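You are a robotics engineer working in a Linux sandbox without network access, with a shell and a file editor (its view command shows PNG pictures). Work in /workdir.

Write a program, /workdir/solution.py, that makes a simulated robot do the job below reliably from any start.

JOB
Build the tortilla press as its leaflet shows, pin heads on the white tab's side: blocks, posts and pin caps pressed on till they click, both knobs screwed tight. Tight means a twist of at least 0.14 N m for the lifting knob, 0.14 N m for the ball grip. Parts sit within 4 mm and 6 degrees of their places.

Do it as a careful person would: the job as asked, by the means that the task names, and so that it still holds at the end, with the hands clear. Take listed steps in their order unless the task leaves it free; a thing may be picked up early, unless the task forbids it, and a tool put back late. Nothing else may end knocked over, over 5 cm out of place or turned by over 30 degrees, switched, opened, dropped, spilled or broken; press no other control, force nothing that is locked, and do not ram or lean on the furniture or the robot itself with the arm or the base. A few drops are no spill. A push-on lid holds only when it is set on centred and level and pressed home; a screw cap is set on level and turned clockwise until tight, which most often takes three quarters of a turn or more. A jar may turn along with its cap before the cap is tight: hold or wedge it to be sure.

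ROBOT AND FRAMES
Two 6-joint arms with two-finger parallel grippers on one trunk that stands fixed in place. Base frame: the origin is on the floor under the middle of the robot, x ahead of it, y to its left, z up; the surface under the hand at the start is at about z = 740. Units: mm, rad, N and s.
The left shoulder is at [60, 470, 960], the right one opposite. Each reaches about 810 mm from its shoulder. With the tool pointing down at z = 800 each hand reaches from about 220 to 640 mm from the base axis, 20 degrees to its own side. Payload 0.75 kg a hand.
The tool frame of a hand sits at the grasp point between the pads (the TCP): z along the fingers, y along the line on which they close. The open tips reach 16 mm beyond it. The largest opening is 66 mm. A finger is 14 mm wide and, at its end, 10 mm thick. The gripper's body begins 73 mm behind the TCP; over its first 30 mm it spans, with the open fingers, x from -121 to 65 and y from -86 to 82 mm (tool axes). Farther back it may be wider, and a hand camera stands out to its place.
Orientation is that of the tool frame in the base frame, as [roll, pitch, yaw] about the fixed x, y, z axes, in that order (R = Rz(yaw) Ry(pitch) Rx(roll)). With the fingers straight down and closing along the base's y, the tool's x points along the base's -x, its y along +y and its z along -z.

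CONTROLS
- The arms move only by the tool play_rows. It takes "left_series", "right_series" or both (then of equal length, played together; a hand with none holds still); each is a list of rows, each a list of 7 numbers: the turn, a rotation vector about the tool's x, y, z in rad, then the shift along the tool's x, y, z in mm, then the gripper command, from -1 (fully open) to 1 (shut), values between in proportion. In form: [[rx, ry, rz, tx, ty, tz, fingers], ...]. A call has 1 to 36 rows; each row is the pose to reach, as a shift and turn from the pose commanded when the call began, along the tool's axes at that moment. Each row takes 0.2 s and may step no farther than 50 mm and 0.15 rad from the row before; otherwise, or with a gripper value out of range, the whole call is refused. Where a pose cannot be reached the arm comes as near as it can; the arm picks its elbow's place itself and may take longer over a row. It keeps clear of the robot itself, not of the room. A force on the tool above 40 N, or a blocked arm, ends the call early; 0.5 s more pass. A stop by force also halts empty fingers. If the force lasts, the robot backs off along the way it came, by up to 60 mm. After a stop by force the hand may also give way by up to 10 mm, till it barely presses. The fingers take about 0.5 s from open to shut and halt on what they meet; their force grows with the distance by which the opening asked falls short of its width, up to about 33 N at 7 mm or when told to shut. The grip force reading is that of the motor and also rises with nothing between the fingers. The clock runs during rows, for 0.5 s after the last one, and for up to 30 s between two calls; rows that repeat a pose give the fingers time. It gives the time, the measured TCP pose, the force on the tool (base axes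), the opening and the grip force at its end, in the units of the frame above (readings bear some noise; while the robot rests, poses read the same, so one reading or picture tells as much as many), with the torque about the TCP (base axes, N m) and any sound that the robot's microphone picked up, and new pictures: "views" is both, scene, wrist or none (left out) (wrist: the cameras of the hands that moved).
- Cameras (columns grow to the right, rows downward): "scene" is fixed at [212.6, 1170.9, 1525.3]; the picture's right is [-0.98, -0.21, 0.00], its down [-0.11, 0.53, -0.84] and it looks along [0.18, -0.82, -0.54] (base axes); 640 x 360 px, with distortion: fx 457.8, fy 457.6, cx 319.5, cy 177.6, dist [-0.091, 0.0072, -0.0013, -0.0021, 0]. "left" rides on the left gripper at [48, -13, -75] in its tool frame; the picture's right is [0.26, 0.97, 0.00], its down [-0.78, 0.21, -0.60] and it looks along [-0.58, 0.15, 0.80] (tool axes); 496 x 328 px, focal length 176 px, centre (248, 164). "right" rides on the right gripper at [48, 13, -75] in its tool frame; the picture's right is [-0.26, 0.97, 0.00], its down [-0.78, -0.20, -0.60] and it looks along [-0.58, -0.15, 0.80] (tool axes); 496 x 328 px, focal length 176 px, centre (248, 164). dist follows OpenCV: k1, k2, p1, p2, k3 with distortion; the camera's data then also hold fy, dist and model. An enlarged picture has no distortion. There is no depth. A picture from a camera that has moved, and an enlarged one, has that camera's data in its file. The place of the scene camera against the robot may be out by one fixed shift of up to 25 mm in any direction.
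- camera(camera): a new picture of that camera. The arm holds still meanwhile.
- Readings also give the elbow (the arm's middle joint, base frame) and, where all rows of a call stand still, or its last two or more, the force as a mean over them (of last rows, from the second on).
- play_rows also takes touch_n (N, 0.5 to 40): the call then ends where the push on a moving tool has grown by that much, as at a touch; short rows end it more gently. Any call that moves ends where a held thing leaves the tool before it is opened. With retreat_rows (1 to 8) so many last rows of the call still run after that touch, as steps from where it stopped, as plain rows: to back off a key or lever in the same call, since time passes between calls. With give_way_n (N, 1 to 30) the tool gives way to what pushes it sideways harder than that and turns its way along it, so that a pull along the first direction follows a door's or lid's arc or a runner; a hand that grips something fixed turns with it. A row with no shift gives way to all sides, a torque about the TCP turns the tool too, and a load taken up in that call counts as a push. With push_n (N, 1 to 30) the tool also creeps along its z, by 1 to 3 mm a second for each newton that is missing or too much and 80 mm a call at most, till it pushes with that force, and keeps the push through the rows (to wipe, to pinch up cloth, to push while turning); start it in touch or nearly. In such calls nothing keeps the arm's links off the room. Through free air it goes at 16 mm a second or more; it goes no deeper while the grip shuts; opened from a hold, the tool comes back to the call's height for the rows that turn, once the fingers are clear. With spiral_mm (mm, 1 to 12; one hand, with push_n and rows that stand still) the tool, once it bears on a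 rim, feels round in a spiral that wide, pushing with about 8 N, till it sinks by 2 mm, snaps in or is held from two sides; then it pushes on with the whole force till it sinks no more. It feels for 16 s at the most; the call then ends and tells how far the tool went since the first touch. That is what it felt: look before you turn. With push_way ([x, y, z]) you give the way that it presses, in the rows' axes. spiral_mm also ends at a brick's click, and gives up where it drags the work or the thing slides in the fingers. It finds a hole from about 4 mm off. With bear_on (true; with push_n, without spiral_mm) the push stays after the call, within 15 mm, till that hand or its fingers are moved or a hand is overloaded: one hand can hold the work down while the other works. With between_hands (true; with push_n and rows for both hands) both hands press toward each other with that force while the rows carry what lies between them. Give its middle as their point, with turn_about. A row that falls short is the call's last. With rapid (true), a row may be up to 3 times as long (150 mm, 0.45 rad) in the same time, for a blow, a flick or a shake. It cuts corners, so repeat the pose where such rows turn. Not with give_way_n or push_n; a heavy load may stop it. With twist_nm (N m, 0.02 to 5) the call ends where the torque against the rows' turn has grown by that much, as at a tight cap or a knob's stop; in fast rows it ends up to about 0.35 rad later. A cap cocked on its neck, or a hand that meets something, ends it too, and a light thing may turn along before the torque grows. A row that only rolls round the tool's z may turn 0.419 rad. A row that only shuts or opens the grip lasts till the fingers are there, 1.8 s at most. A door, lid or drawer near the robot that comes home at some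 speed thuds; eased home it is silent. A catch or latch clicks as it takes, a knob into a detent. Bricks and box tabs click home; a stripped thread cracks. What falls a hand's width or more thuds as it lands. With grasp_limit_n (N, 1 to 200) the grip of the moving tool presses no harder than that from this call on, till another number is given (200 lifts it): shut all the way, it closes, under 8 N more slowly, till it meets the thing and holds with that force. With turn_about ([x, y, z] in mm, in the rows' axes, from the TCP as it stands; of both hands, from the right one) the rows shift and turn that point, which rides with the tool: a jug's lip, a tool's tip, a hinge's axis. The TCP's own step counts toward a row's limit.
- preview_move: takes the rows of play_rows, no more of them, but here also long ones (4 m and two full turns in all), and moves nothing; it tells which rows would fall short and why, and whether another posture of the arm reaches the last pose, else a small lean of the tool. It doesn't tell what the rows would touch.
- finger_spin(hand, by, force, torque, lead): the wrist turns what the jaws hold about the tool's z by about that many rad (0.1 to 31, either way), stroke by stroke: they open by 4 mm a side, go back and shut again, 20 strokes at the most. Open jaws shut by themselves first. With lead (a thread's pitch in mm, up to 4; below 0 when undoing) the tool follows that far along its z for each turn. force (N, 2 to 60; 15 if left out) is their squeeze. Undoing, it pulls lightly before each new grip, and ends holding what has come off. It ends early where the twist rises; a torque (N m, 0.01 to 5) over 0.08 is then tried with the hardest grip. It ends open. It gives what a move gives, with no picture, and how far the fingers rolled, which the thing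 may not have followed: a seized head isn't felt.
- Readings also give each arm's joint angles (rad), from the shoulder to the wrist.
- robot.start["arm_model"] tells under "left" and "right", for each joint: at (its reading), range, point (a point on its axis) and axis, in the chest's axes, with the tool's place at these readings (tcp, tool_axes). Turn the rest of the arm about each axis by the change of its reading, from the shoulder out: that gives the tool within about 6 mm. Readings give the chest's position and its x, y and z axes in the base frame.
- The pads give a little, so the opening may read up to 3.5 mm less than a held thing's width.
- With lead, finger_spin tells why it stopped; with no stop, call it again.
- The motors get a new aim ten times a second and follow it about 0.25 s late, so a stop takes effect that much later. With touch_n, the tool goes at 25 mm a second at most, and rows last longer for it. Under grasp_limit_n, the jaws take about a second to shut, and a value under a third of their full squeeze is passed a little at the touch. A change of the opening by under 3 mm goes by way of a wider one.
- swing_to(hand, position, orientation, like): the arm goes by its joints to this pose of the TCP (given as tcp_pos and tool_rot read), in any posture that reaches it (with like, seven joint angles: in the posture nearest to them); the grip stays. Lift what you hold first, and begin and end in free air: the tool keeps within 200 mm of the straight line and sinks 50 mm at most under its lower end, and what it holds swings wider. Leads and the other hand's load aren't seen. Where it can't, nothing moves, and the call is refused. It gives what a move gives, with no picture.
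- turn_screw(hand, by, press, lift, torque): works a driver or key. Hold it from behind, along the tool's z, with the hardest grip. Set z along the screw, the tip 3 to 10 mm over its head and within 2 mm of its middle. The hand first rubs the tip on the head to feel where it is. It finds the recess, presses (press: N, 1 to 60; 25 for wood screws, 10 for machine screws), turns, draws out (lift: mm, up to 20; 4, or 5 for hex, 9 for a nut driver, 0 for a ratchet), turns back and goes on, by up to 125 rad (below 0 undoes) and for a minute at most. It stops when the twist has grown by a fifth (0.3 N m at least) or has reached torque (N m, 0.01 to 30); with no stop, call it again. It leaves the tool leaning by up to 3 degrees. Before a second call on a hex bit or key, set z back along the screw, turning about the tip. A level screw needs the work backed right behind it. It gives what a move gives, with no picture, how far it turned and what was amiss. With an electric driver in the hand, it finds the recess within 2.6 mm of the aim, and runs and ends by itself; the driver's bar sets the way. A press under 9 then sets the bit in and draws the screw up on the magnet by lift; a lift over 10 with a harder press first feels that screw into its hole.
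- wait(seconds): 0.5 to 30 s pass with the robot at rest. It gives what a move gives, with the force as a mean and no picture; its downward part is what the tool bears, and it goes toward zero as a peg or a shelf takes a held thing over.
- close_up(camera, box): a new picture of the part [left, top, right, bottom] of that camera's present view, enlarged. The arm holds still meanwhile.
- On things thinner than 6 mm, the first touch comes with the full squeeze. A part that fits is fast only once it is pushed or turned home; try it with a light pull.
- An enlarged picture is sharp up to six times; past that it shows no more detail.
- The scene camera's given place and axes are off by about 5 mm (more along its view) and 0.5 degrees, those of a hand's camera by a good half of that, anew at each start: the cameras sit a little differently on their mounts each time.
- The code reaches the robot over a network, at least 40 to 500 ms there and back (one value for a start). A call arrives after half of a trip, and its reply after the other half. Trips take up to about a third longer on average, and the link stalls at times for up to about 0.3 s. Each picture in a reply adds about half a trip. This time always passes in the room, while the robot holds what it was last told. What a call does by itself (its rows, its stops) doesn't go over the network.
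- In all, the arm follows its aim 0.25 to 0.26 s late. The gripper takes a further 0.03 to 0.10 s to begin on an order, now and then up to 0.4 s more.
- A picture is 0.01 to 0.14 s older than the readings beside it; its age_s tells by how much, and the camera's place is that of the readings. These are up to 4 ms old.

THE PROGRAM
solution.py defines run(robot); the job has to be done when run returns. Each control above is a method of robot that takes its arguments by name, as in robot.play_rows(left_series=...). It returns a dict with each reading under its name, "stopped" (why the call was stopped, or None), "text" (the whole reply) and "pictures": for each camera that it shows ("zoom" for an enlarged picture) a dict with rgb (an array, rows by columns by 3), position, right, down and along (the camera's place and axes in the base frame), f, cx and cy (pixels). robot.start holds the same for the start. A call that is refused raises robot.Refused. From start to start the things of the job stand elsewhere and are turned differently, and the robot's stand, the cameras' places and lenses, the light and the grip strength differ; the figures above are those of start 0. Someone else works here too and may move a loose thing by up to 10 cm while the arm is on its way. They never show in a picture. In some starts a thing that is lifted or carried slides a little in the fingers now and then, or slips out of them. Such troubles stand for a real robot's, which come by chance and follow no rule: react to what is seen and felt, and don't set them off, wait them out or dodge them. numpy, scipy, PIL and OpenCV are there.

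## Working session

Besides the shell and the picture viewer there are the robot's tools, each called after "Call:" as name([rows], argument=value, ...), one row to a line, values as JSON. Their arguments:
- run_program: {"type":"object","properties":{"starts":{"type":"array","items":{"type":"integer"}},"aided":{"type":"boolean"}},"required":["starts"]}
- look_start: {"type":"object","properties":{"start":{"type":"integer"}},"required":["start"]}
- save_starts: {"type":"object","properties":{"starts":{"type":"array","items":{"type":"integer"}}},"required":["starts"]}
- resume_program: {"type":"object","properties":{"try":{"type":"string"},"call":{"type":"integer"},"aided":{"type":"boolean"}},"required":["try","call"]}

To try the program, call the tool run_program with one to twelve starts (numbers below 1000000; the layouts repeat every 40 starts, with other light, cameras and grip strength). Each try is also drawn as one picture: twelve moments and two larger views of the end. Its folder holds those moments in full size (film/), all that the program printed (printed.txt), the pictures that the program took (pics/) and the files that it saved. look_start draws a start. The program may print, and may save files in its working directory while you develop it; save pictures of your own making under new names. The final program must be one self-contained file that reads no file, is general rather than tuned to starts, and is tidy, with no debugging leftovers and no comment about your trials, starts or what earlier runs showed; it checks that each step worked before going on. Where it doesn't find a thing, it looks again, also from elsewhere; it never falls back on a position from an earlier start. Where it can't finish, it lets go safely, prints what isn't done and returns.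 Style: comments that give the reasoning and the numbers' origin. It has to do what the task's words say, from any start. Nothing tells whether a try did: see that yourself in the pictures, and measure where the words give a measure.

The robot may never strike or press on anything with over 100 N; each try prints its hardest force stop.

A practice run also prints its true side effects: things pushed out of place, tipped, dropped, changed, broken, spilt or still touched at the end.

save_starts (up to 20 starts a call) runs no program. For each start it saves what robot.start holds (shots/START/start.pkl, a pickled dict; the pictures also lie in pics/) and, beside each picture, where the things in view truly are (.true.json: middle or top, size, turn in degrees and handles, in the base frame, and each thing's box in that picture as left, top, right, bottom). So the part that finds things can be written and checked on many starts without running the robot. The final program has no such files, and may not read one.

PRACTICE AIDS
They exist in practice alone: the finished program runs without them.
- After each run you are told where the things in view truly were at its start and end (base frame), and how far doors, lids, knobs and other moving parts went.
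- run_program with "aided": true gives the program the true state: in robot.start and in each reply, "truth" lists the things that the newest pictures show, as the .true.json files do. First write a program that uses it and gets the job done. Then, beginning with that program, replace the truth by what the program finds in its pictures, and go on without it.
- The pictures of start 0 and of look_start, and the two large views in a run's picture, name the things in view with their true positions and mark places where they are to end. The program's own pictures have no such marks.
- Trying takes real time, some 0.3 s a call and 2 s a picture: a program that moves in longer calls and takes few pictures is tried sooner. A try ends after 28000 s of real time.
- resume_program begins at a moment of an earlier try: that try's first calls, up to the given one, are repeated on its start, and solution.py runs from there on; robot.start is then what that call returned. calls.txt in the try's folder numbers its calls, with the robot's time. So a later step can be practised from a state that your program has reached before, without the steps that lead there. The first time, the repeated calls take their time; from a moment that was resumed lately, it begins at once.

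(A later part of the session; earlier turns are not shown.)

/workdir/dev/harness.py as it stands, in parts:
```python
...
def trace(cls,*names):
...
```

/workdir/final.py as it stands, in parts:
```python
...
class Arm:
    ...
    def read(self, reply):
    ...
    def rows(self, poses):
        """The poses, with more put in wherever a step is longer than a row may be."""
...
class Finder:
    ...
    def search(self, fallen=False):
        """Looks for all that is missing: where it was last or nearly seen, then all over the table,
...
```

View /workdir/runs/043_start135/film.png

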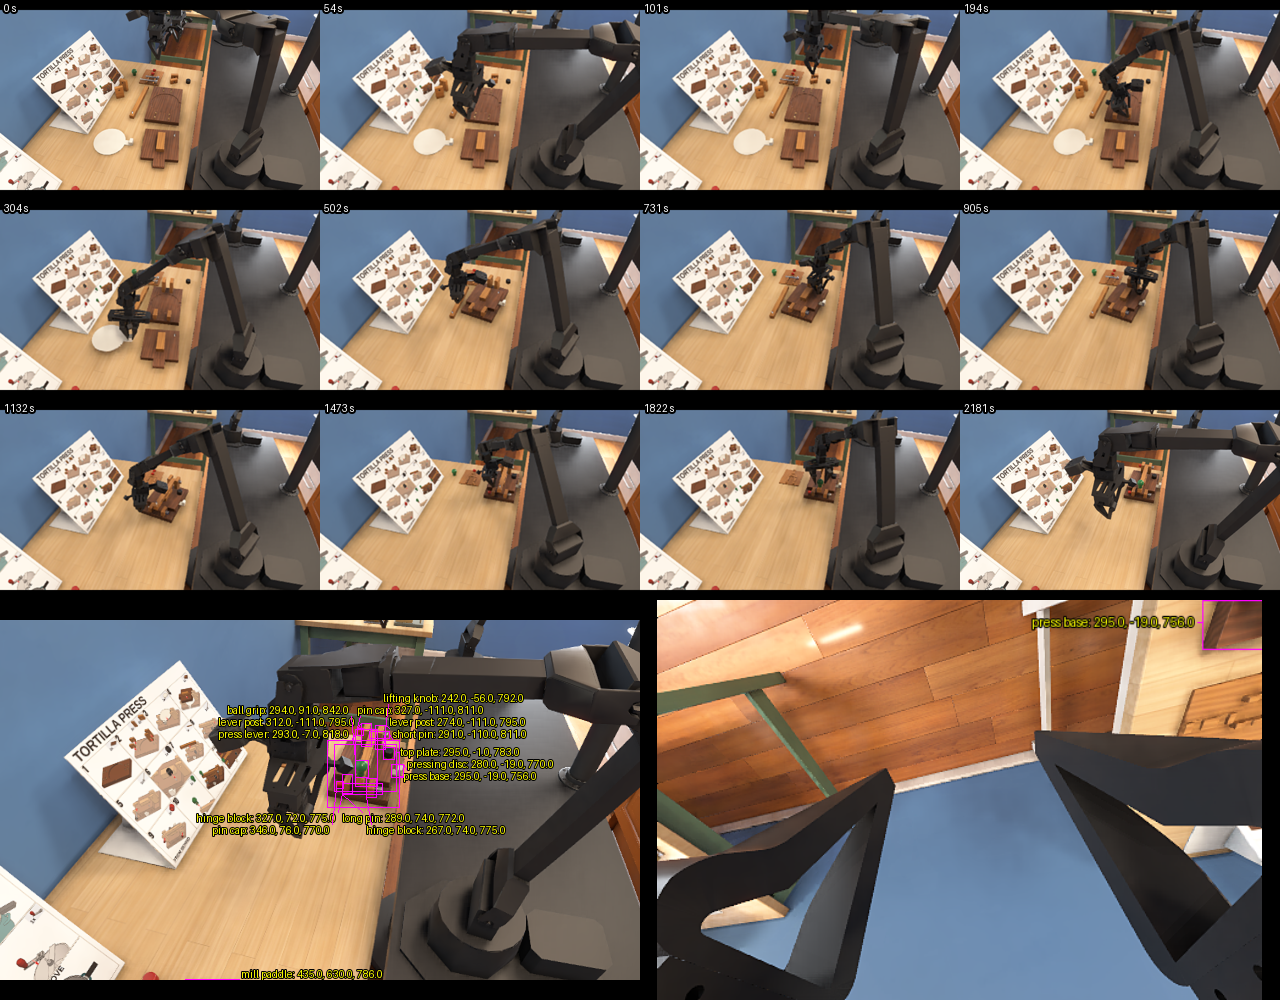

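```bash
cd /workdir; sed -n 1370,1437p runs/043_start135/trace.txt | cut -c1-260; sed -n 1700,1790p runs/043_start135/trace.txt | grep -v "roll q6\|fingers" | cut -c1-200
```

```text
 784 1531.5   fit base ok sup 0.85 sur 1.0 det 0.00 n 294 d [-0.2 -0.5  0.8] [-0.1  0.2 -0. ] sd [0.05 0.1  0.3 ] [0.3 0.2 0.1]
 785 1534.8   close_in right [ 317.8 -106.4  854.7]z[ 0. -0. -1.] None 1.0/0.8/0.5 [-0.8  0.6 -0.8] trim [ 0. -4. -3. -6.  4.  3.] F [0.5 1.1 4. ]
 786 1534.8   fit base ok sup 0.88 sur 0.6 det 0.00 n 277 d [0.3 0.3 0. ] [ 0. -0. -0.] sd [0.05 0.11 0.3 ] [0.3 0.2 0.1]
 787 1538.0   close_in right [ 317.9 -106.4  853.7]z[ 0. -0. -1.] None 0.8/-0.1/0.3 [ 0.1 -0.8  0.1] trim [-2. -4. -2. -2.  5. -0.] F [0.  1.  2.9]
 787 1538.0   = function
 788 1540.1  glide right [ 317.9 -106.4  838.7]z[ 0. -0. -1.] left [-0.3 -0.7 -5.4] F [ 0.  -1.6 15.3] 
 789 1541.9  glide right [ 317.9 -106.4  835.7]z[ 0. -0. -1.] left [-0.4 -0.7 -8.4] F [-2.1 -2.5 21. ] 
 790 1544.5  glide right [ 318.3 -105.8  894.1]z[ 0.  0. -1.] left [0.9 0.5 0.9] F [-0.2 -0.1 -4.5] 
 790 1544.5  review 
 790 1544.5   overlook  [299.97 -14.24 787.91] 240 (left right)
 790 1544.5    travel  right [ 330. -440. 1010.]z[ 0.  0. -1.]
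 791 1548.3    travel  left [297.8  -1.7 945.4]z[ 0.  0. -1.]
 792 1552.5    = left
 793 1552.5   fit base ok sup 0.93 sur 0.4 det 0.00 n 126 d [-0.   0.6 -0.1] [-0.  -0.   0.1] sd [0.16 0.1  0.23] [0.2 0.2 0.1]
 794 1552.5   fit plate ok sup 0.85 sur 1.4 det 0.73 n 333 d [-0.  -0.1 -0. ] [ 0.3  0.  -0. ] sd [0.09 0.07 0.19] [0.1 0.2 0.1]
 795 1552.5   fit lever ok sup 0.86 sur 0.2 det 0.69 n 348 d [-0.1 -0.1  0.2] [-0.  0. -0.] sd [0.2  0.08 0.24] [0.2 0.2 0.1]
 795 1552.5   gap_at_head  left short pin20
 796 1552.5    fit short pin ok sup 0.82 sur 1.8 det 0.78 n 47 d [0.3 2.2 2.6] [-0.5  0.1  0. ] sd [0.37 0.83 0.15] [0.7 0.3 0.8]
 796 1552.5    = -1.11
 796 1552.5   = left
 796 1552.5  reviewed plate hole [-1.1  1.3] tail [-1.2  3. ] lever hole [-0.5  0.6] tail [-0.5 -0.6] base [300.  -14.3] -90.6
 796 1552.5  reach  Hold base8 [-0. -0. -1.]
 796 1552.5   travel  left [268.6  78.1 853.8]z[ 0.24 -0.   -0.97]
 798 1558.2   fit base ok sup 0.94 sur 0.9 det 0.00 n 150 d [ 0.5  1.1 -0.3] [ 0.1 -0.   0. ] sd [0.28 0.26 1.18] [0.2 0.2 0.1]
 799 1561.5   close_in left [268.9  78.  816.8]z[ 0.24 -0.   -0.97] None 1.0/0.9/0.3 [-1.  -0.  -0.9] trim [-1. -2. -2. -2.  2. -2.] F [ 1.7 -1.1  2.6]
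 800 1561.5   fit base ok sup 0.91 sur 0.6 det 0.00 n 236 d [ 0.1  0.5 -0.1] [ 0.  -0.   0.1] sd [0.3  0.23 1.  ] [0.2 0.2 0.1]
 801 1564.8   close_in left [268.9  78.  815.8]z[ 0.24 -0.   -0.97] None 0.6/-0.2/0.1 [-0.3  0.5  0.1] trim [-1. -4.  1. -3. -1. -1.] F [ 0.6 -0.9  3.1]
 801 1564.8   = function
 802 1567.0  glide left [268.9  78.  800.8]z[ 0.24 -0.   -0.97] left [ 0.1  0.2 -5.5] F [-1.1  2.7 17.2] 
 803 1568.9  glide left [268.9  78.  797.8]z[ 0.24 -0.   -0.97] left [-0.   0.4 -8.4] F [-4.4  7.6 23.1] 
 804 1571.5  glide left [269.   77.6 856.2]z[ 0.25 -0.01 -0.97] left [-0.3 -0.3  0.3] F [ 0.3 -0.4 -5.4] 
 804 1571.5  review 
 804 1571.5   overlook  [300.4  -14.38 787.89] 240 (left right)
 804 1571.5    travel  left [298.2  -1.8 945.3]z[ 0.  0. -1.]
 805 1573.6    = left
 806 1573.6   fit base ok sup 0.93 sur 0.2 det 0.00 n 126 d [-0.3 -0.2 -0. ] [-0.  0. -0.] sd [0.16 0.1  0.23] [0.2 0.2 0.1]
 807 1573.6   fit plate ok sup 0.84 sur 1.6 det 0.73 n 338 d [ 0.1 -0.   0.1] [0.3 0.  0. ] sd [0.08 0.07 0.19] [0.1 0.2 0.1]
 808 1573.6   fit lever ok sup 0.86 sur 0.3 det 0.71 n 348 d [0.1 0.  0.3] [-0.  0. -0.] sd [0.2  0.08 0.25] [0.2 0.2 0.1]
 808 1573.6   gap_at_head  left short pin20
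 809 1573.6    fit short pin ok sup 0.80 sur 1.6 det 0.71 n 50 d [0.5 2.1 2.4] [-0.4 -0.1  0. ] sd [0.36 0.79 0.14] [0.7 0.3 0.8]
 809 1573.6    = -0.98
 809 1573.6   = left
 809 1573.6  reviewed plate hole [-1.1  1.2] tail [-1.1  3.1] lever hole [-0.5  0.7] tail [-0.5 -0.6] base [299.8 -14.3] -90.6
 809 1573.6  reach  Hold base8 [-0. -0. -1.]
 809 1573.6   travel  left [333.2  77.3 853.8]z[-0.24  0.   -0.97]
 811 1583.2   fit base ok sup 0.74 sur 0.8 det 0.00 n 299 d [-0.3  0.7  0.4] [-0.1 -0.  -0. ] sd [0.1  0.08 0.41] [0.2 0.2 0. ]
 812 1586.4   close_in left [333.6  77.4 816.8]z[-0.24  0.   -0.97] None 2.0/-3.0/0.4 [ 1.1 -1.7  3.1] trim [-0. -5. -4. -2.  1.  2.] F [-5.7  6.2  2. ]
 813 1586.4   fit base ok sup 0.72 sur 0.4 det 0.00 n 263 d [-0.3  0.   0.2] [ 0. -0. -0.] sd [0.1 0.1 0.4] [0.2 0.2 0.1]
 815 1592.2   close_in left [333.6  77.5 815.8]z[-0.24  0.   -0.97] None 1.9/1.9/0.5 0.9/-0.3/0.2 [ 0.5 -0.8  0.3] trim [-1. -3. -2.  0.  3.  1.] F [-4.6  5.3  2.7]
 815 1592.2   = function
 816 1594.3  glide left [333.6  77.5 800.8]z[-0.24  0.   -0.97] left [-0.8 -0.3 -5.3] F [-0.9  1.2  9.3] 
 817 1596.0  glide left [333.6  77.5 797.8]z[-0.24  0.   -0.97] left [-1.  -0.2 -8.1] F [-3.2  5.1 13.2] 
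 818 1598.5  glide left [334.6  77.7 856. ]z[-0.24 -0.   -0.97] left [0.3 0.4 0.5] F [ 0.6 -0.7 -4.5] 
 818 1598.5  review 
 818 1598.5   overlook  [300.14 -14.14 814.53] 240 (left right)
 818 1598.5    travel  left [ 330.  440. 1010.]z[ 0.  0. -1.]
 819 1605.0    travel  right [290.8 -25.3 977.3]z[ 0.  0. -1.]
 820 1608.9    = right
 821 1608.9   fit base ok sup 0.90 sur 0.4 det 0.89 n 374 d [0.5 0.3 0.1] [ 0.  -0.1  0. ] sd [0.08 0.07 0.17] [0.1 0.1 0. ]
 822 1608.9   fit plate ok sup 0.78 sur 1.6 det 0.59 n 342 d [-0.  -0.2 -0.1] [ 0.3 -0.  -0. ] sd [0.09 0.07 0.23] [0.1 0.2 0.1]
 823 1608.9   fit lever ok sup 0.89 sur 0.3 det 0.80 n 349 d [-0.1 -0.5  0.1] [-0.  0.  0.] sd [0.19 0.09 0.3 ] [0.1 0.2 0.1]
 823 1608.9   gap_at_head  right short pin20
 824 1608.9    fit short pin ok sup 0.80 sur 1.6 det 0.76 n 47 d [-0.   1.9  2. ] [-0.3  0.1  0. ] sd [0.35 0.89 0.16] [0.7 0.3 0.8]
 824 1608.9    = -0.67
 824 1608.9   = right
 824 1608.9  reviewed plate hole [-1.1  1. ] tail [-1.1  2.8] lever hole [-0.6  0.3] tail [-0.5 -1.1] base [300.2 -14.2] -90.6
 825 1608.9  fit cap ok sup 0.81 sur 3.4 det 0.00 n 43 d [-2.  -0.5  1. ] [ 0.2 -1.4 -0. ] sd [0.58 1.6  0.67] [0.9 0.8 1. ]
 825 1608.9 #### step cap
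1035 2052.9   overlook  [300.02 -14.54 814.58] 240 (left right)
1035 2052.9    travel  right [290.7 -25.7 977.3]z[ 0.  0. -1.]
1036 2056.1    = right
1037 2056.1   fit base ok sup 0.90 sur 0.4 det 0.88 n 373 d [0.3 0.1 0.3] [ 0.  -0.1  0. ] sd [0.08 0.07 0.18] [0.1 0.1 0. ]
1038 2056.1   fit plate ok sup 0.80 sur 1.4 det 0.65 n 339 d [-0.1 -0.  -0.2] [ 0.2 -0.1  0. ] sd [0.09 0.07 0.23] [0.1 0.2 0.1]
1039 2056.1   fit lever ok sup 0.91 sur 0.3 det 0.00 n 305 d [-0.1 -0.   0.2] [-0. -0. -0.] sd [0.33 0.13 0.58] [0.1 0.2 0.1]
1039 2056.1   = right
1039 2056.1  reviewed plate hole [-1.1  0.9] tail [-1.1  3.2] lever hole [-1.3 -1. ] tail [-1.3 -0. ] base [299.9 -14.4] -90.8
1039 2056.1  reach  Hold base8 [-0. -0. -1.]
1039 2056.1   travel  right [ 330. -440. 1010.]z[ 0.  0. -1.]
1040 2062.9   travel  left [269.   76.9 860.8]z[ 0.21  0.12 -0.97]
1042 2068.6   fit base ok sup 0.90 sur 0.8 det 0.84 n 156 d [0.  0.6 0.5] [-0.1 -0.   0. ] sd [0.1  0.15 0.29] [0.2 0.1 0.1]
1043 2072.0   close_in left [269.3  76.7 816.8]z[ 0.21  0.12 -0.97] None 1.4/-0.3/0.3 [-1.1 -0.9  0.3] trim [-2. -2. -5. -1.  6.  0.] F [-0.3  2.3  1.3]
1044 2072.0   fit base ok sup 0.86 sur 0.9 det 0.69 n 93 d [-0.1  0.3  0.5] [-0.1 -0.1  0. ] sd [0.11 0.17 0.3 ] [0.2 0.1 0.1]
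1045 2075.3   close_in left [269.4  76.7 815.8]z[ 0.21  0.12 -0.97] None 1.2/0.5/0.2 [ 1.1  0.4 -0.5] trim [-4. -1. -5.  1.  4. -2.] F [ 0.2 -1.4  3.6]
1045 2075.3   = function
1046 2077.4  glide left [269.4  76.7 800.8]z[ 0.21  0.12 -0.97] left [ 0.9  0.5 -4.6] F [-2.   2.3 14.9] 
1047 2079.2  glide left [269.4  76.7 797.8]z[ 0.21  0.12 -0.97] left [ 0.7  0.6 -7.6] F [-2.4  5.1 20.5] 
1048 2081.8  glide left [268.8  76.1 855.5]z[ 0.21  0.12 -0.97] left [ 0.9 -0.4  0.7] F [ 0.9 -1.3 -4.7] 
1048 2081.8  review 
1048 2081.8   overlook  [300.31 -14.52 814.59] 240 (left right)
1048 2081.8    travel  left [ 330.  440. 1010.]z[ 0.  0. -1.]
1049 2087.4    travel  right [291.  -25.7 977.3]z[ 0.  0. -1.]
1050 2091.4    = right
1051 2091.4   fit base ok sup 0.89 sur 0.5 det 0.88 n 381 d [ 0.4 -0.2  0.5] [-0.  -0.1  0. ] sd [0.08 0.07 0.18] [0.1 0.1 0. ]
1052 2091.4   fit plate ok sup 0.81 sur 1.3 det 0.65 n 335 d [-0.1  0.1  0.2] [ 0.2 -0.1 -0. ] sd [0.09 0.07 0.23] [0.1 0.2 0.1]
1053 2091.4   fit lever ok sup 0.91 sur 0.3 det 0.00 n 305 d [-0.   0.   0.4] [-0. -0.  0.] sd [0.33 0.14 0.58] [0.1 0.2 0.1]
1053 2091.4   = right
1053 2091.4  reviewed plate hole [-1.1  1.1] tail [-1.2  3.3] lever hole [-1.4 -0.9] tail [-1.4  0.1] base [300.  -14.5] -90.8
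1053 2091.4  reach  Hold base8 [-0. -0. -1.]
1053 2091.4   travel  right [ 330. -440. 1010.]z[ 0.  0. -1.]
1054 2098.5   travel  left [335.9  77.1 854.1]z[-0.47  0.01 -0.88]
1056 2102.3   fit base ok sup 0.90 sur 1.1 det 0.92 n 172 d [ 0.  -0.1 -0. ] [-0.2  0.2  0.1] sd [0.18 0.13 0.45] [0.1 0.2 0.1]
1057 2105.6   close_in left [336.   76.9 817.1]z[-0.47  0.01 -0.88] None 1.0/-0.3/0.4 [-0.1 -1.   0.3] trim [-2.  0. -9. -1.  6.  1.] F [ 1.7 -0.8  2.9]
1058 2105.6   fit base ok sup 0.88 sur 0.9 det 0.88 n 121 d [ 0.1 -0.1  0.7] [ 0.  -0.1 -0. ] sd [0.13 0.23 0.46] [0.1 0.2 0.1]
1059 2109.0   close_in left [335.9  76.9 816.1]z[-0.47  0.01 -0.88] None 0.5/0.1/0.2 [-0.4 -0.4 -0.1] trim [-2. -0. -7. -0.  4.  2.] F [ 1.1 -0.6  3.8]
1059 2109.0   = function
1060 2111.1  glide left [335.9  76.9 801.1]z[-0.47  0.01 -0.88] left [-0.6 -0.4 -4.5] F [-1.5  3.5 10.7] 
1061 2112.8  glide left [335.9  76.9 798.1]z[-0.47  0.01 -0.88] left [-0.6 -0.3 -7.4] F [ 1.5  0.8 15.4] 
1062 2115.4  glide left [336.6  77.2 855.5]z[-0.47  0.   -0.88] left [ 0.2 -0.5  2. ] F [ 0.2 -0.1 -5.3] 
1062 2115.4  review 
1062 2115.4   overlook  [300.06 -14.67 814.6 ] 240 (left right)
1062 2115.4    travel  left [ 330.  440. 1010.]z[ 0.  0. -1.]
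1063 2119.4    travel  right [290.7 -25.8 977.4]z[ 0.  0. -1.]
1064 2123.2    = right
1065 2123.2   fit base ok sup 0.90 sur 0.5 det 0.89 n 379 d [0.3 0.1 0.6] [-0.  -0.1 -0. ] sd [0.08 0.07 0.18] [0.1 0.1 0. ]
1066 2123.2   fit plate ok sup 0.80 sur 1.5 det 0.65 n 340 d [ 0.1 -0.1  0.1] [ 0.2 -0.1  0. ] sd [0.09 0.07 0.23] [0.1 0.2 0.1]
1067 2123.2   fit lever ok sup 0.91 sur 0.2 det 0.00 n 306 d [ 0.1 -0.  -0.1] [-0. -0. -0.] sd [0.33 0.13 0.57] [0.1 0.2 0.1]
1067 2123.2   = right
1067 2123.2  reviewed plate hole [-1.   0.9] tail [-1.   3.2] lever hole [-1.2 -1. ] tail [-1.2  0. ] base [300.  -14.5] -90.8
1067 2123.2 #### step finish
1067 2123.2 review 
1067 2123.2  overlook  [299.96 -14.45 814.6 ] 240 (left right)
1067 2123.2   travel  right [290.6 -25.6 977.4]z[ 0.  0. -1.]
1068 2127.1   = right
1069 2127.1  fit base ok sup 0.89 sur 0.3 det 0.88 n 375 d [ 0.  -0.   0.1] [-0.  0. -0.] sd [0.08 0.06 0.17] [0.1 0.1 0. ]
1070 2127.1  fit plate ok sup 0.80 sur 1.2 det 0.65 n 338 d [-0.   0.2 -0.1] [ 0.2 -0.1 -0. ] sd [0.09 0.07 0.23] [0.1 0.1 0.1]
1071 2127.1  fit lever ok sup 0.91 sur 0.2 det 0.00 n 306 d [-0.   0.   0.1] [-0.  0.  0.] sd [0.33 0.13 0.58] [0.1 0.2 0.1]
1071 2127.1  = right
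1071 2127.1 reviewed plate hole [-1.   1.1] tail [-1.   3.3] lever hole [-1.3 -0.9] tail [-1.3  0.1] base [300.  -14.4] -90.8
1071 2127.1 straighten  plate 2.50
1071 2127.1  centre  plate9 Hold 0.00
1071 2127.1   travel  right [ 330. -440. 1010.]z[ 0.  0. -1.]
1072 2134.1   travel  left [300.   -9.4 858.2]z[ 0. -0. -1.]
1074 2138.7   fit base ok sup 0.86 sur 0.6 det 0.85 n 182 d [0.2 0.2 0.4] [-0.1 -0.1 -0. ] sd [0.16 0.12 0.23] [0.1 0.2 0.1]
1075 2142.1   close_in left [300.2  -9.5 846.2]z[ 0. -0. -1.] None 2.5/-3.5/0.4 [ 1.5 -2.   3.5] trim [ -3.  -0. -16.   0.   8.   1.] F [-1.8  3.8  1. ]
1076 2142.1   fit base ok sup 0.85 sur 0.8 det 0.84 n 173 d [-0.2 -0.2  0.2] [-0.1  0.1 -0. ] sd [0.15 0.13 0.24] [0.1 0.1 0.1]
1078 2147.9   close_in left [300.2  -9.5 846.2]z[ 0. -0. -1.] None 1.9/2.7/0.3 0.9/-1.3/0.1 [-0.6 -0.7  1.3] trim [ -2.  -0. -11.  -1.   6.   4.] F [-2.7  5.9  1.6]
1079 2150.2   glide left [300.2  -9.5 803.2]z[ 0. -0. -1.] left [ 0.2  0.5 -1.1] F [ 0.1 -0.3  3.1] 
1082 2156.8   glide left [299.6  -8.7 851.3]z[ 0.  0. -1.] left [-0.6 -0.4  0.6] F [ 1.1 -1.7 -5.3] 
1083 2159.4   glide left [300.2  -8.4 900.7]z[ 0.  0. -1.] left [ 0.2 -0.1  0.9] F [ 1.3 -0.9 -5.3] 
1084 2159.4   fit base ok sup 0.86 sur 0.5 det 0.83 n 171 d [-0.2  0.1  0.4] [-0.   0.1  0. ] sd [0.17 0.17 0.34] [0.2 0.2 0.1]
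1085 2159.4   fit plate ok sup 0.85 sur 1.4 det 0.83 n 294 d [-0.6  0.   0.5] [ 0.1 -0.3  0.1] sd [0.08 0.06 0.16] [0.1 0.2 0.1]
1085 2159.4   left plate hole [-1.5 -0.2] tail [-1.5  0.2]
1085 2159.4 review 
1085 2159.4  overlook  [300.18 -14.17 814.61] 240 (left right)
1085 2159.4   travel  left [ 330.  440. 1010.]z[ 0.  0. -1.]
1086 2165.3   travel  right [290.8 -25.3 977.4]z[ 0.  0. -1.]
1087 2169.1   = right
1088 2169.1  fit base ok sup 0.89 sur 0.5 det 0.88 n 375 d [ 0.8 -0.1  0.4] [ 0.  -0.1  0. ] sd [0.08 0.07 0.18] [0.1 0.1 0. ]
1089 2169.1  fit plate ok sup 0.86 sur 1.8 det 0.77 n 333 d [0.1 0.2 0.1] [ 0.3  0.  -0. ] sd [0.09 0.07 0.22] [0.1 0.2 0.1]
1090 2169.1  fit lever ok sup 0.87 sur 0.6 det 0.00 n 308 d [-0.5 -1.3  0.7] [-0.  -0.   0.7] sd [0.29 0.12 0.5 ] [0.1 0.2 0.1]
1090 2169.1  = right
1090 2169.1 reviewed plate hole [-1.4 -0. ] tail [-1.4  0.3] lever hole [-1.8 -0.8] tail [-1.8 -2.4] base [299.9 -14.6] -90.8
1090 2169.1 straighten  lever 2.50
1090 2169.1 review 
1090 2169.1  overlook  [299.83 -14.56 814.61] 240 (left right)
1090 2169.1   travel  right [290.5 -25.7 977.4]z[ 0.  0. -1.]
1091 2173.6   = right
```

```bash
cd /workdir; sed -n 1151,1345p runs/043_start135/trace.txt | grep -n "" | grep -A45 "line_up" | cut -c1-270 | head -80; grep -n "pinch" runs/043_start135/trace.txt; cat dev/caps.py
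```

```text
55: 677 1299.1 line_up  Fitting
56: 677 1299.1  travel  left [368.3  77.4 815.1]z[-0.4   0.   -0.92]
57: 679 1303.9  fit base ok sup 0.86 sur 1.0 det 0.85 n 182 d [0.8 0.4 0.4] [-0.  -0.1  0.3] sd [0.16 0.28 0.62] [0.2 0.2 0.2]
58: 680 1303.9  fit cap ok sup 0.97 sur 0.4 det 0.00 n 37 d [-0.  -0.3 -0.1] [-0.5 -0.1  0. ] sd [0.28 0.97 0.16] [1.2 0.9 1.2]
59: 681 1307.8  close_in left [368.2  77.2 790. ]z[-0.39  0.   -0.92] None 1.6/-0.6/0.5 [ 0.6 -0.6  1.5] trim [-1. -5.  0.  1. -2. -5.] F [ 11.9 -10.5  -4.8]
60: 682 1307.8  fit base ok sup 0.85 sur 1.0 det 0.83 n 207 d [ 0.1 -0.4  0.2] [-0.2 -0.   0. ] sd [0.14 0.22 0.48] [0.2 0.2 0.1]
61: 683 1307.8  fit cap ok sup 0.98 sur 0.6 det 0.00 n 38 d [-0.  -0.6 -0. ] [-0.2 -0.1  0. ] sd [0.26 0.96 0.17] [1.3 0.9 1.2]
62: 683 1307.8 reach  Hold base8 [0. 1. 0.] alone=False
63: 683 1307.8  travel  right [229.4  78.4 815.1]z[ 0. -0. -1.]
64: 685 1316.9  fit base ok sup 0.90 sur 1.2 det 0.91 n 208 d [ 0.6 -0.7 -0.2] [-0.3 -0.2 -0.2] sd [0.12 0.2  0.57] [0.2 0.2 0.1]
65: 686 1320.1  close_in right [229.4  78.4 785.1]z[ 0. -0. -1.] None 1.1/-0.2/0.5 [-0.2  1.  -0.3] trim [ 2.  1. -6. -6.  3.  4.] F [-2.7 -6.1  2.5]
66: 687 1320.1  fit base ok sup 0.86 sur 1.0 det 0.74 n 282 d [ 0.2 -0.  -0.1] [-0.1 -0.2  0.1] sd [0.13 0.17 0.41] [0.2 0.2 0.1]
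67: 688 1323.3  close_in right [230.4  78.4 785.1]z[-0. -0. -1.] None 1.0/0.8/0.3 [ 0.8 -0.9 -0.5] trim [ 0. -3.  4. -3. -5.  2.] F [ -3.6 -14.8   1.6]
68: 688 1323.3  = function
69: 689 1325.3 glide right [238.9  78.3 785.1]z[-0. -0. -1.] left [-0.1  0.8  0.9] F [ -4.8 -13.4   1.3] 
70: 689 1325.3 enter  Fitting 5 (1.60 1.60)
71: 691 1330.3  close_in left [363.   77.2 789.5]z[-0.39 -0.   -0.92] None 1.2/0.1/0.3 0.5/0.3/0.2 [-0.3  0.2 -0.5] trim [-0. -7.  2.  1. -1. -2.] F [ 10.6 -11.1  -5.1]
72: 692 1332.1  glide left [355.   77.3 789.5]z[-0.39 -0.   -0.92] left [-1.7 -0.6 -0.4] F [ 11.7 -11.6  -4.2] miss [-0.6 -0.3  3.2] turn [ 0.2 -0.2 -0.1]
73: 693 1332.1  fit base ok sup 0.92 sur 0.6 det 0.91 n 169 d [0.2 0.5 0.3] [-0.   0.   0.2] sd [0.15 0.32 0.48] [0.2 0.2 0.2]
74: 694 1332.1  fit cap ok sup 0.98 sur 0.4 det 0.00 n 27 d [-0.  -0.4 -0.1] [-0.2 -0.1  0. ] sd [0.26 1.01 0.18] [1.5 0.9 1.2]
75: 694 1332.1 pinch  Fitting right function 4
76: 695 1335.8  both [('left', array([11.42, -8.83, -4.24]), array([355.4,  78.6, 790.2])), ('right', array([-2.1 ,  1.47, -2.04]), array([238. ,  77.5, 780.2]))] miss [-1.4 -0.9  1.9] turn [ 0.1 -0.4 -0. ]
77: 696 1338.1  both [('left', array([ 5.23, -1.17, -3.58]), array([355. ,  79.1, 790.7])), ('right', array([-7.04, -8.04, -1.63]), array([237.8,  77.5, 781.7]))] miss [-1.8 -1.4  1.5] turn [ 0.  -0.5 -0. ]
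78: 697 1340.4  both [('left', array([ 5.93, -0.65, -2.73]), array([354.9,  79.2, 791.1])), ('right', array([-3.74,  5.77, -1.41]), array([237.7,  78.4, 782.2]))] miss [-1.9 -1.8  1.4] turn [ 0.  -0.5 -0. ]
79: 698 1342.7  both [('left', array([10.62, -2.97, -2.58]), array([354.6,  79.6, 790.9])), ('right', array([-8.75, -5.05, -1.31]), array([237.2,  78.7, 782.8]))] miss [-2.4 -1.6  1.1] turn [-0.  -0.4 -0. ]
80: 699 1345.1  both [('left', array([13.59, -2.76, -3.01]), array([354.3,  80.1, 791.6])), ('right', array([-11.25,  -0.59,   1.51]), array([237.4,  80.9, 786.1]))] miss [-2.9 -2.3  0.7] turn [-0.1 -0.6  0.1]
81: 700 1347.5  both [('left', array([-2.48,  2.97,  1.13]), array([354.4,  81.2, 792.6])), ('right', array([-2.01, -3.86, -0.73]), array([235.9,  82.1, 786.3]))] miss [-3.8 -3.6  0.6] turn [-1.  -1.1 -0.1]
82: 700 1347.5  = True
83: 701 1349.1 fingers left 20.6 gap 20.4
84: 702 1351.1 glide right [227.4  77.8 785.1]z[ 0. -0. -1.] left [ 0.2 -0.7  0.5] F [ 2.7 12.1 -4.2] 
85: 703 1353.6 glide right [227.1  78.5 834.6]z[ 0.    0.01 -1.  ] left [ 1.2 -0.4  2.5] F [ 0.6  3.7 -4.9] 
86: 704 1356.1 glide left [352.5  80.5 842.6]z[-0.41 -0.01 -0.91] left [ 1.6 -0.3  0.5] F [ 0.7  0.4 -5.4] 
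87: 704 1356.1 press_again 
88: 704 1356.1  review 
89: 704 1356.1   overlook  [301.07 -14.44 787.91] 240 (left right)
90: 704 1356.1    travel  right [ 330. -440. 1010.]z[ 0.  0. -1.]
91: 705 1363.5    travel  left [299.   -1.9 945.4]z[ 0.  0. -1.]
92: 706 1365.9    = left
93: 707 1365.9   fit base ok sup 0.92 sur 0.5 det 0.00 n 130 d [-0.4  0.  -0.2] [ 0.   0.  -0.3] sd [0.15 0.09 0.23] [0.2 0.2 0.1]
94: 708 1365.9   fit plate ok sup 0.84 sur 2.0 det 0.72 n 338 d [ 0.1  0.  -0.3] [ 0.4 -0.  -0.1] sd [0.09 0.07 0.2 ] [0.1 0.2 0.1]
95: 709 1365.9   fit lever ok sup 0.86 sur 0.2 det 0.73 n 346 d [0.4 0.1 0.2] [-0.  0.  0.] sd [0.2  0.08 0.25] [0.2 0.2 0.1]
96: 709 1365.9   gap_at_head  left short pin20
97: 710 1365.9    fit short pin ok sup 0.82 sur 1.7 det 0.74 n 45 d [0.3 2.  2.3] [-0.4  0.   0. ] sd [0.37 0.83 0.15] [0.7 0.3 0.8]
98: 710 1365.9    = -0.88
99: 710 1365.9   = left
100: 710 1365.9  reviewed plate hole [-1.1  1.2] tail [-1.1  3. ] lever hole [-0.5  0.5] tail [-0.5 -0.7] base [300.4 -14.1] -90.5
1225: 694 1332.1 pinch  Fitting right function 4
1496: 871 1705.8 pinch  Fitting left function 5
import sys,re,glob
for run in sorted(glob.glob('runs/03[6-9]_start*')+glob.glob('runs/04*_start*')):
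    if len(sys.argv)>1 and sys.argv[1] not in run: continue
    L=open(run+'/trace.txt').read().splitlines()
    on=False; out=[]
    for l in L:
        if '#### step' in l:
            if out: print(run[5:], ' '.join(out)[:260])
            out=[]
            on = 'step cap' in l
            continue
        if not on: continue
        if 'heard' in l and 'pop' in l: out.append('POP')
        if 'heard' in l and 'snap' in l: out.append('SNAP')
        if 'TROUBLE' in l: out.append('TR')
        if ' pinch ' in l: out.append('P')
        m=re.search(r'(glide|both).*miss \[([^\]]*)\]',l)
        if m:
            v=[float(x) for x in m.group(2).split()]
            out.append('%.1f/%.1f'%((v[0]**2+v[1]**2)**.5, v[2]))
        if 'press_again' in l: on=False
```

```bash
cd /workdir; cat > dev/pinches.py <<'EOF'
import glob,re,numpy as np
for f in sorted(glob.glob('runs/03[5-9]_start*/trace.txt')+glob.glob('runs/04*_start*/trace.txt')):
    L=open(f).read().split('\n')
    for i,l in enumerate(L):
        if ' pinch ' not in l or 'TROUBLE' in l: continue
        # backer's goal 2.5 mm from the head, and the way
        j=i
        while ' enter ' not in L[j]: j-=1
        g=[m for m in L[j-4:j] if ' glide ' in m][-1]; goal=np.array([float(v) for v in re.search(r'glide \w+ \[([^\]]*)\]',g).group(1).split()])
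        pre=[x for x in L[j:i] if 'heard' in x]
        snd=[];rows=[];res=None
        for m in L[i+1:i+30]:
            if 'heard' in m: snd.append(re.search('heard: ([a-z, ]*)',m).group(1).strip()+'@%d'%len(rows))
            if ' both ' in m:
                a=[np.array([float(v) for v in x.split(',')]) for x in re.findall(r'array\(\[([^\]]*)\]\)',m)]
                mm=re.search(r'miss \[([^\]]*)\]',m)
                if not mm: continue
                miss=[float(v) for v in mm.group(1).split()]; way=a[3]-a[1]; way[2]=0; way/=np.linalg.norm(way)
                rows.append((np.hypot(*miss[:2]),miss[2],(a[3]-goal)@way+2.5))
            if ' = ' in m or '!!' in m: res=m.split()[-1]; break
        if any('snap' in s for s in snd) and 'all' not in __import__('sys').argv: 
            k=min(int(snd[-1].split('@')[1]),len(rows)-1); print('   ok',f.split('/')[1],snd,'%.1f'%(rows[k][1]+rows[k][2]) if rows else '',end=';\n' if 0 else ' | '); continue
        print('\n',f.split('/')[1],[re.search('heard: ([a-z, ]*)',x).group(1) for x in pre],snd,res,' '.join('%.1f/%.1f+%.1f'%r for r in rows))
EOF
python3 dev/pinches.py | sed 's/   ok 0.._start//g'
```

```text
20 ['snap, pop@0'] 2.5 | 20 ['snap@1'] 1.3 | 21 ['snap@0'] 1.4 | 21 ['snap@0'] -0.5 | 22 ['snap@0'] 0.4 | 22 ['snap@0'] -0.6 | 23 ['snap@1', 'pop@3'] 1.3 | 23 ['snap@0'] -0.2 | 24 ['snap@0'] 2.0 | 
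 036_start24 [] [] one') 3.5/2.6+6.6 3.1/2.6+6.2 4.7/2.3+6.3 4.9/2.2+5.6 5.9/1.7+5.2 6.7/1.0+5.0
24 ['snap@0'] 1.5 | 25 ['snap@1'] -4.2 | 25 ['snap@2'] -5.2 | 27 ['snap, pop, pop@1'] -0.2 | 27 ['snap@1'] 0.3 | 28 ['snap@1'] 1.9 | 28 ['snap@1'] 0.1 | 29 ['snap@0'] 1.7 | 29 ['snap@4'] -0.7 | 41 ['snap, pop@0'] 1.8 | 41 ['snap@1'] 1.5 | 44 ['snap@1'] 0.1 | 44 ['snap@2'] -2.8 | 46 ['snap, pop@1', 'pop@2'] 0.7 | 46 ['snap@0'] 0.3 | 48 ['snap@0'] 1.7 | 
 038_start48 [] ['pop, pop@4'] one') 4.0/2.9+4.0 4.1/3.2+3.0 4.5/3.5+1.9 4.9/4.3+1.6 6.4/4.0+1.2 7.5/4.6+0.5 8.9/4.6+0.5
48 ['snap@2'] -3.3 | 49 ['snap@0'] 2.3 | 49 ['snap@1'] -0.0 | 50 ['pop, snap@0', 'pop@1'] 1.1 | 50 ['snap@1'] 0.9 | 55 ['snap@1'] -3.5 | 55 ['snap@1'] -0.2 | 65 ['snap@1'] -2.9 | 66 ['snap, pop@0', 'pop@2'] 2.1 | 66 ['snap@1'] 0.4 | 105 ['snap@0'] -0.5 | 105 ['snap@2'] -2.5 | 138 ['snap@1'] 0.7 | 138 ['snap@1'] 0.9 | 40 ['snap@0'] 2.0 | 40 ['snap@0'] 1.0 | 42 ['snap@0', 'pop@1'] 2.0 | 42 ['snap@1'] 0.7 | 43 ['snap@0'] 2.0 | 43 ['snap@1'] -0.9 | 45 ['snap@1', 'pop@2'] 1.2 | 45 ['snap@0'] 2.8 | 51 ['snap@1'] -0.5 | 51 ['snap@0'] -2.6 | 53 ['snap, pop@1'] 1.3 | 53 ['snap@0'] 0.1 | 59 ['snap, pop@1'] 1.7 | 59 ['snap@0'] 0.9 | 87 ['snap, pop@1'] 2.3 | 87 ['snap@0'] 2.1 | 92 ['snap@0'] -0.0 | 
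 039_start92 [] ['pop@4'] True 3.3/0.9+7.4 4.0/0.4+7.5 4.2/0.8+7.0 5.2/0.7+5.8 5.3/0.5+5.3 5.9/0.0+5.2 6.1/-0.2+5.2 6.7/-0.5+5.3 8.6/-0.6+7.4
283 ['snap@1'] -2.5 | 283 ['snap@1'] -1.2 | 289 ['snap@1'] 1.4 | 289 ['snap@1'] -1.9 | 
 040_start296 [] ['pop@1'] False 1.4/-0.6+1.7 3.3/-0.9+1.8 2.6/-1.1+2.5
296 ['snap@0'] 1.9 | 296 ['snap@0'] 0.2 | 57 ['pop, pop@1', 'snap@5'] -1.0 | 57 ['snap, pop@5'] -6.6 | 60 ['snap@0'] 2.2 | 60 ['snap@1'] 1.2 | 62 ['snap@1'] 0.1 | 62 ['snap@0'] 0.3 | 63 ['snap@0', 'pop@1'] 2.9 | 63 ['snap@0'] 0.9 | 64 ['snap@1'] 0.3 | 64 ['snap@0'] 0.7 | 67 ['snap, pop@0'] -0.5 | 67 ['snap@0'] 1.3 | 68 ['snap@0'] 1.9 | 68 ['snap@0'] 1.2 | 69 ['snap@0'] 1.5 | 69 ['snap@0'] -0.5 | 84 ['snap@1'] -2.9 | 84 ['snap@0'] -3.8 | 88 ['snap@1'] 0.7 | 88 ['snap, pop@0'] -2.6 | 96 ['snap@0', 'pop@1'] 1.9 | 96 ['snap@1'] -0.6 | 101 ['snap@1'] -0.7 | 101 ['snap@2'] 1.0 | 102 ['snap@1'] -0.4 | 102 ['snap@1'] -1.5 | 106 ['snap, pop@0'] 1.6 | 106 ['snap@0'] 0.4 | 107 ['snap@1'] 1.3 | 107 ['snap@1'] 0.6 | 109 ['snap@0'] 1.5 | 109 ['snap@0'] 1.1 | 124 ['snap@0'] -2.2 | 
 042_start124 [] [] one') 1.6/4.9+1.0 0.3/5.9+0.3 0.4/5.0+0.7 2.0/5.3+0.2 1.7/5.2+-0.8
124 ['pop@0', 'snap@2'] -2.8 | 127 ['pop, snap@0'] 1.8 | 
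 042_start128 [] [] False 2.5/4.1+6.6
128 ['snap@1'] 0.8 | 128 ['snap@0'] -1.3 | 145 ['snap@2'] -3.6 | 145 ['snap@1', 'pop, pop@2'] -0.2 | 80 ['pop, snap@2', 'pop@4', 'snap@5', 'pop@6', 'pop@7'] -0.7 | 80 ['snap@0'] 2.0 | 93 ['snap@0'] -0.0 | 93 ['snap@1'] -1.6 | 95 ['snap@2'] -3.1 | 95 ['snap@0'] 0.7 | 131 ['snap, pop@0'] 1.5 | 131 ['snap@0'] 0.8 | 
 043_start135 [] [] True 1.7/1.9+3.4 2.3/1.5+3.6 2.6/1.4+3.7 2.9/1.1+4.2 3.7/0.7+4.0 5.2/0.6+5.5
135 ['snap@0'] -0.3 | 137 ['pop, pop, snap@0'] 2.3 | 137 ['snap@1'] 0.7 | 139 ['pop, snap@2', 'pop@3'] -1.9 | 139 ['snap@1'] -2.1 | 141 ['snap@1'] -0.5 | 141 ['snap@2'] -1.0 | 147 ['snap, pop@0'] -0.7 | 147 ['snap@0'] 0.7 | 149 ['snap@0', 'pop, pop@1'] 1.4 | 149 ['snap@0'] -0.0 | 164 ['snap@1'] -2.9 | 164 ['snap@1'] 1.0 | 167 ['snap@0'] 0.1 | 167 ['snap@0'] 1.8 | 168 ['snap@0'] -0.2 | 168 ['snap@1'] -3.5 | 185 ['snap@1'] -4.4 | 185 ['snap, pop@1', 'pop@2'] 1.0 | 204 ['snap@1'] -0.8 | 204 ['snap@0'] 2.5 | 
```

```bash
cd /workdir; grep -n "def pinch" -A110 src/k_job.py
```

```text
503:    def pinch(self, fitting, backer, past, clicks):
504-        """Both hands lean on the pin harder and harder, till there are more clicks than before. Tells
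505-        whether the cap is on. Till it clicks, mostly under 4 N, it stands 4 mm farther out; the hands
506-        share that, so that neither cap nor head bears on the wood."""
507-        arm, link, snaps, ahead, out = fitting.arm, self.link, self.link.snaps, -1.5, 0.0
508-        for force in (2, 3, 4, 6, 9, 13, 17, 21):
509-            # After a pop, a snap may be the post's, so the cap gets enough to be sure.
510-            if link.most > clicks or link.snaps > snaps and force > 13:
511-                break
512-            # On the pin it stays within 3 mm of the holes' axis; on the tip's rim it slips off.
513-            if link.snaps == snaps and np.linalg.norm(fitting.miss()[:2]) > 3.2:
514-                break
515-            try:
516-                link.play({arm: arm.leaning(fitting.tool(1), force * fitting.way),
517-                           backer: backer.leaning(past(ahead), -force * fitting.way, yielding=True)})
518-            except Trouble:
519-                # The hands' aims lie so far past the pin that the robot may halt them. The cap may be on all the same.
520-                if not arm.load:
521-                    raise
522-                break
523-            out = (backer.pose - past(0))[:3, 3] @ fitting.way
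524-            ahead = min(ahead + np.clip(0.7 * (out - 2), -1.5, 1.5), 1.5)
525-        # If no click was heard, the hands' distance tells: it is 9 mm more with the cap stuck on the pin's tip.
526-        on = link.snaps > snaps or force > 6 and fitting.short() + out < 5 and np.linalg.norm(fitting.miss()[:2]) < 4
527-        link.play({each: each.leaning(each.pose, 0 * X, yielding=True) for each in (arm, backer)})
528-        return on
529-
530-    def finish(self):
531-        """Plate and lever can swing by some degrees on their pins. The lever lies on the plate, so
532-        it is set straight last."""
533-        for kind in HINGED:
534-            self.review()
535-            self.straighten(kind, 2.5)
536-        self.review()
537-        for kind in HINGED:
538-            if abs(self.offset(kind, HINGED[kind].tail)[1]) > 3.5:
539-                raise Trouble(f"the {kind} doesn't stay straight")
540-        self.straight = True
541-
542-
543-def run(robot):
544-    job = Job(robot)
545-    try:
546-        job.run()
547-    finally:
548-        job.stand_clear()
549-    if job.link.cracked:
550-        print("Something cracked on the way.")
551-    print("Not done: " + "; ".join(name for name, *_ in job.to_do()) if job.to_do() else "The tortilla press is built.")
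```

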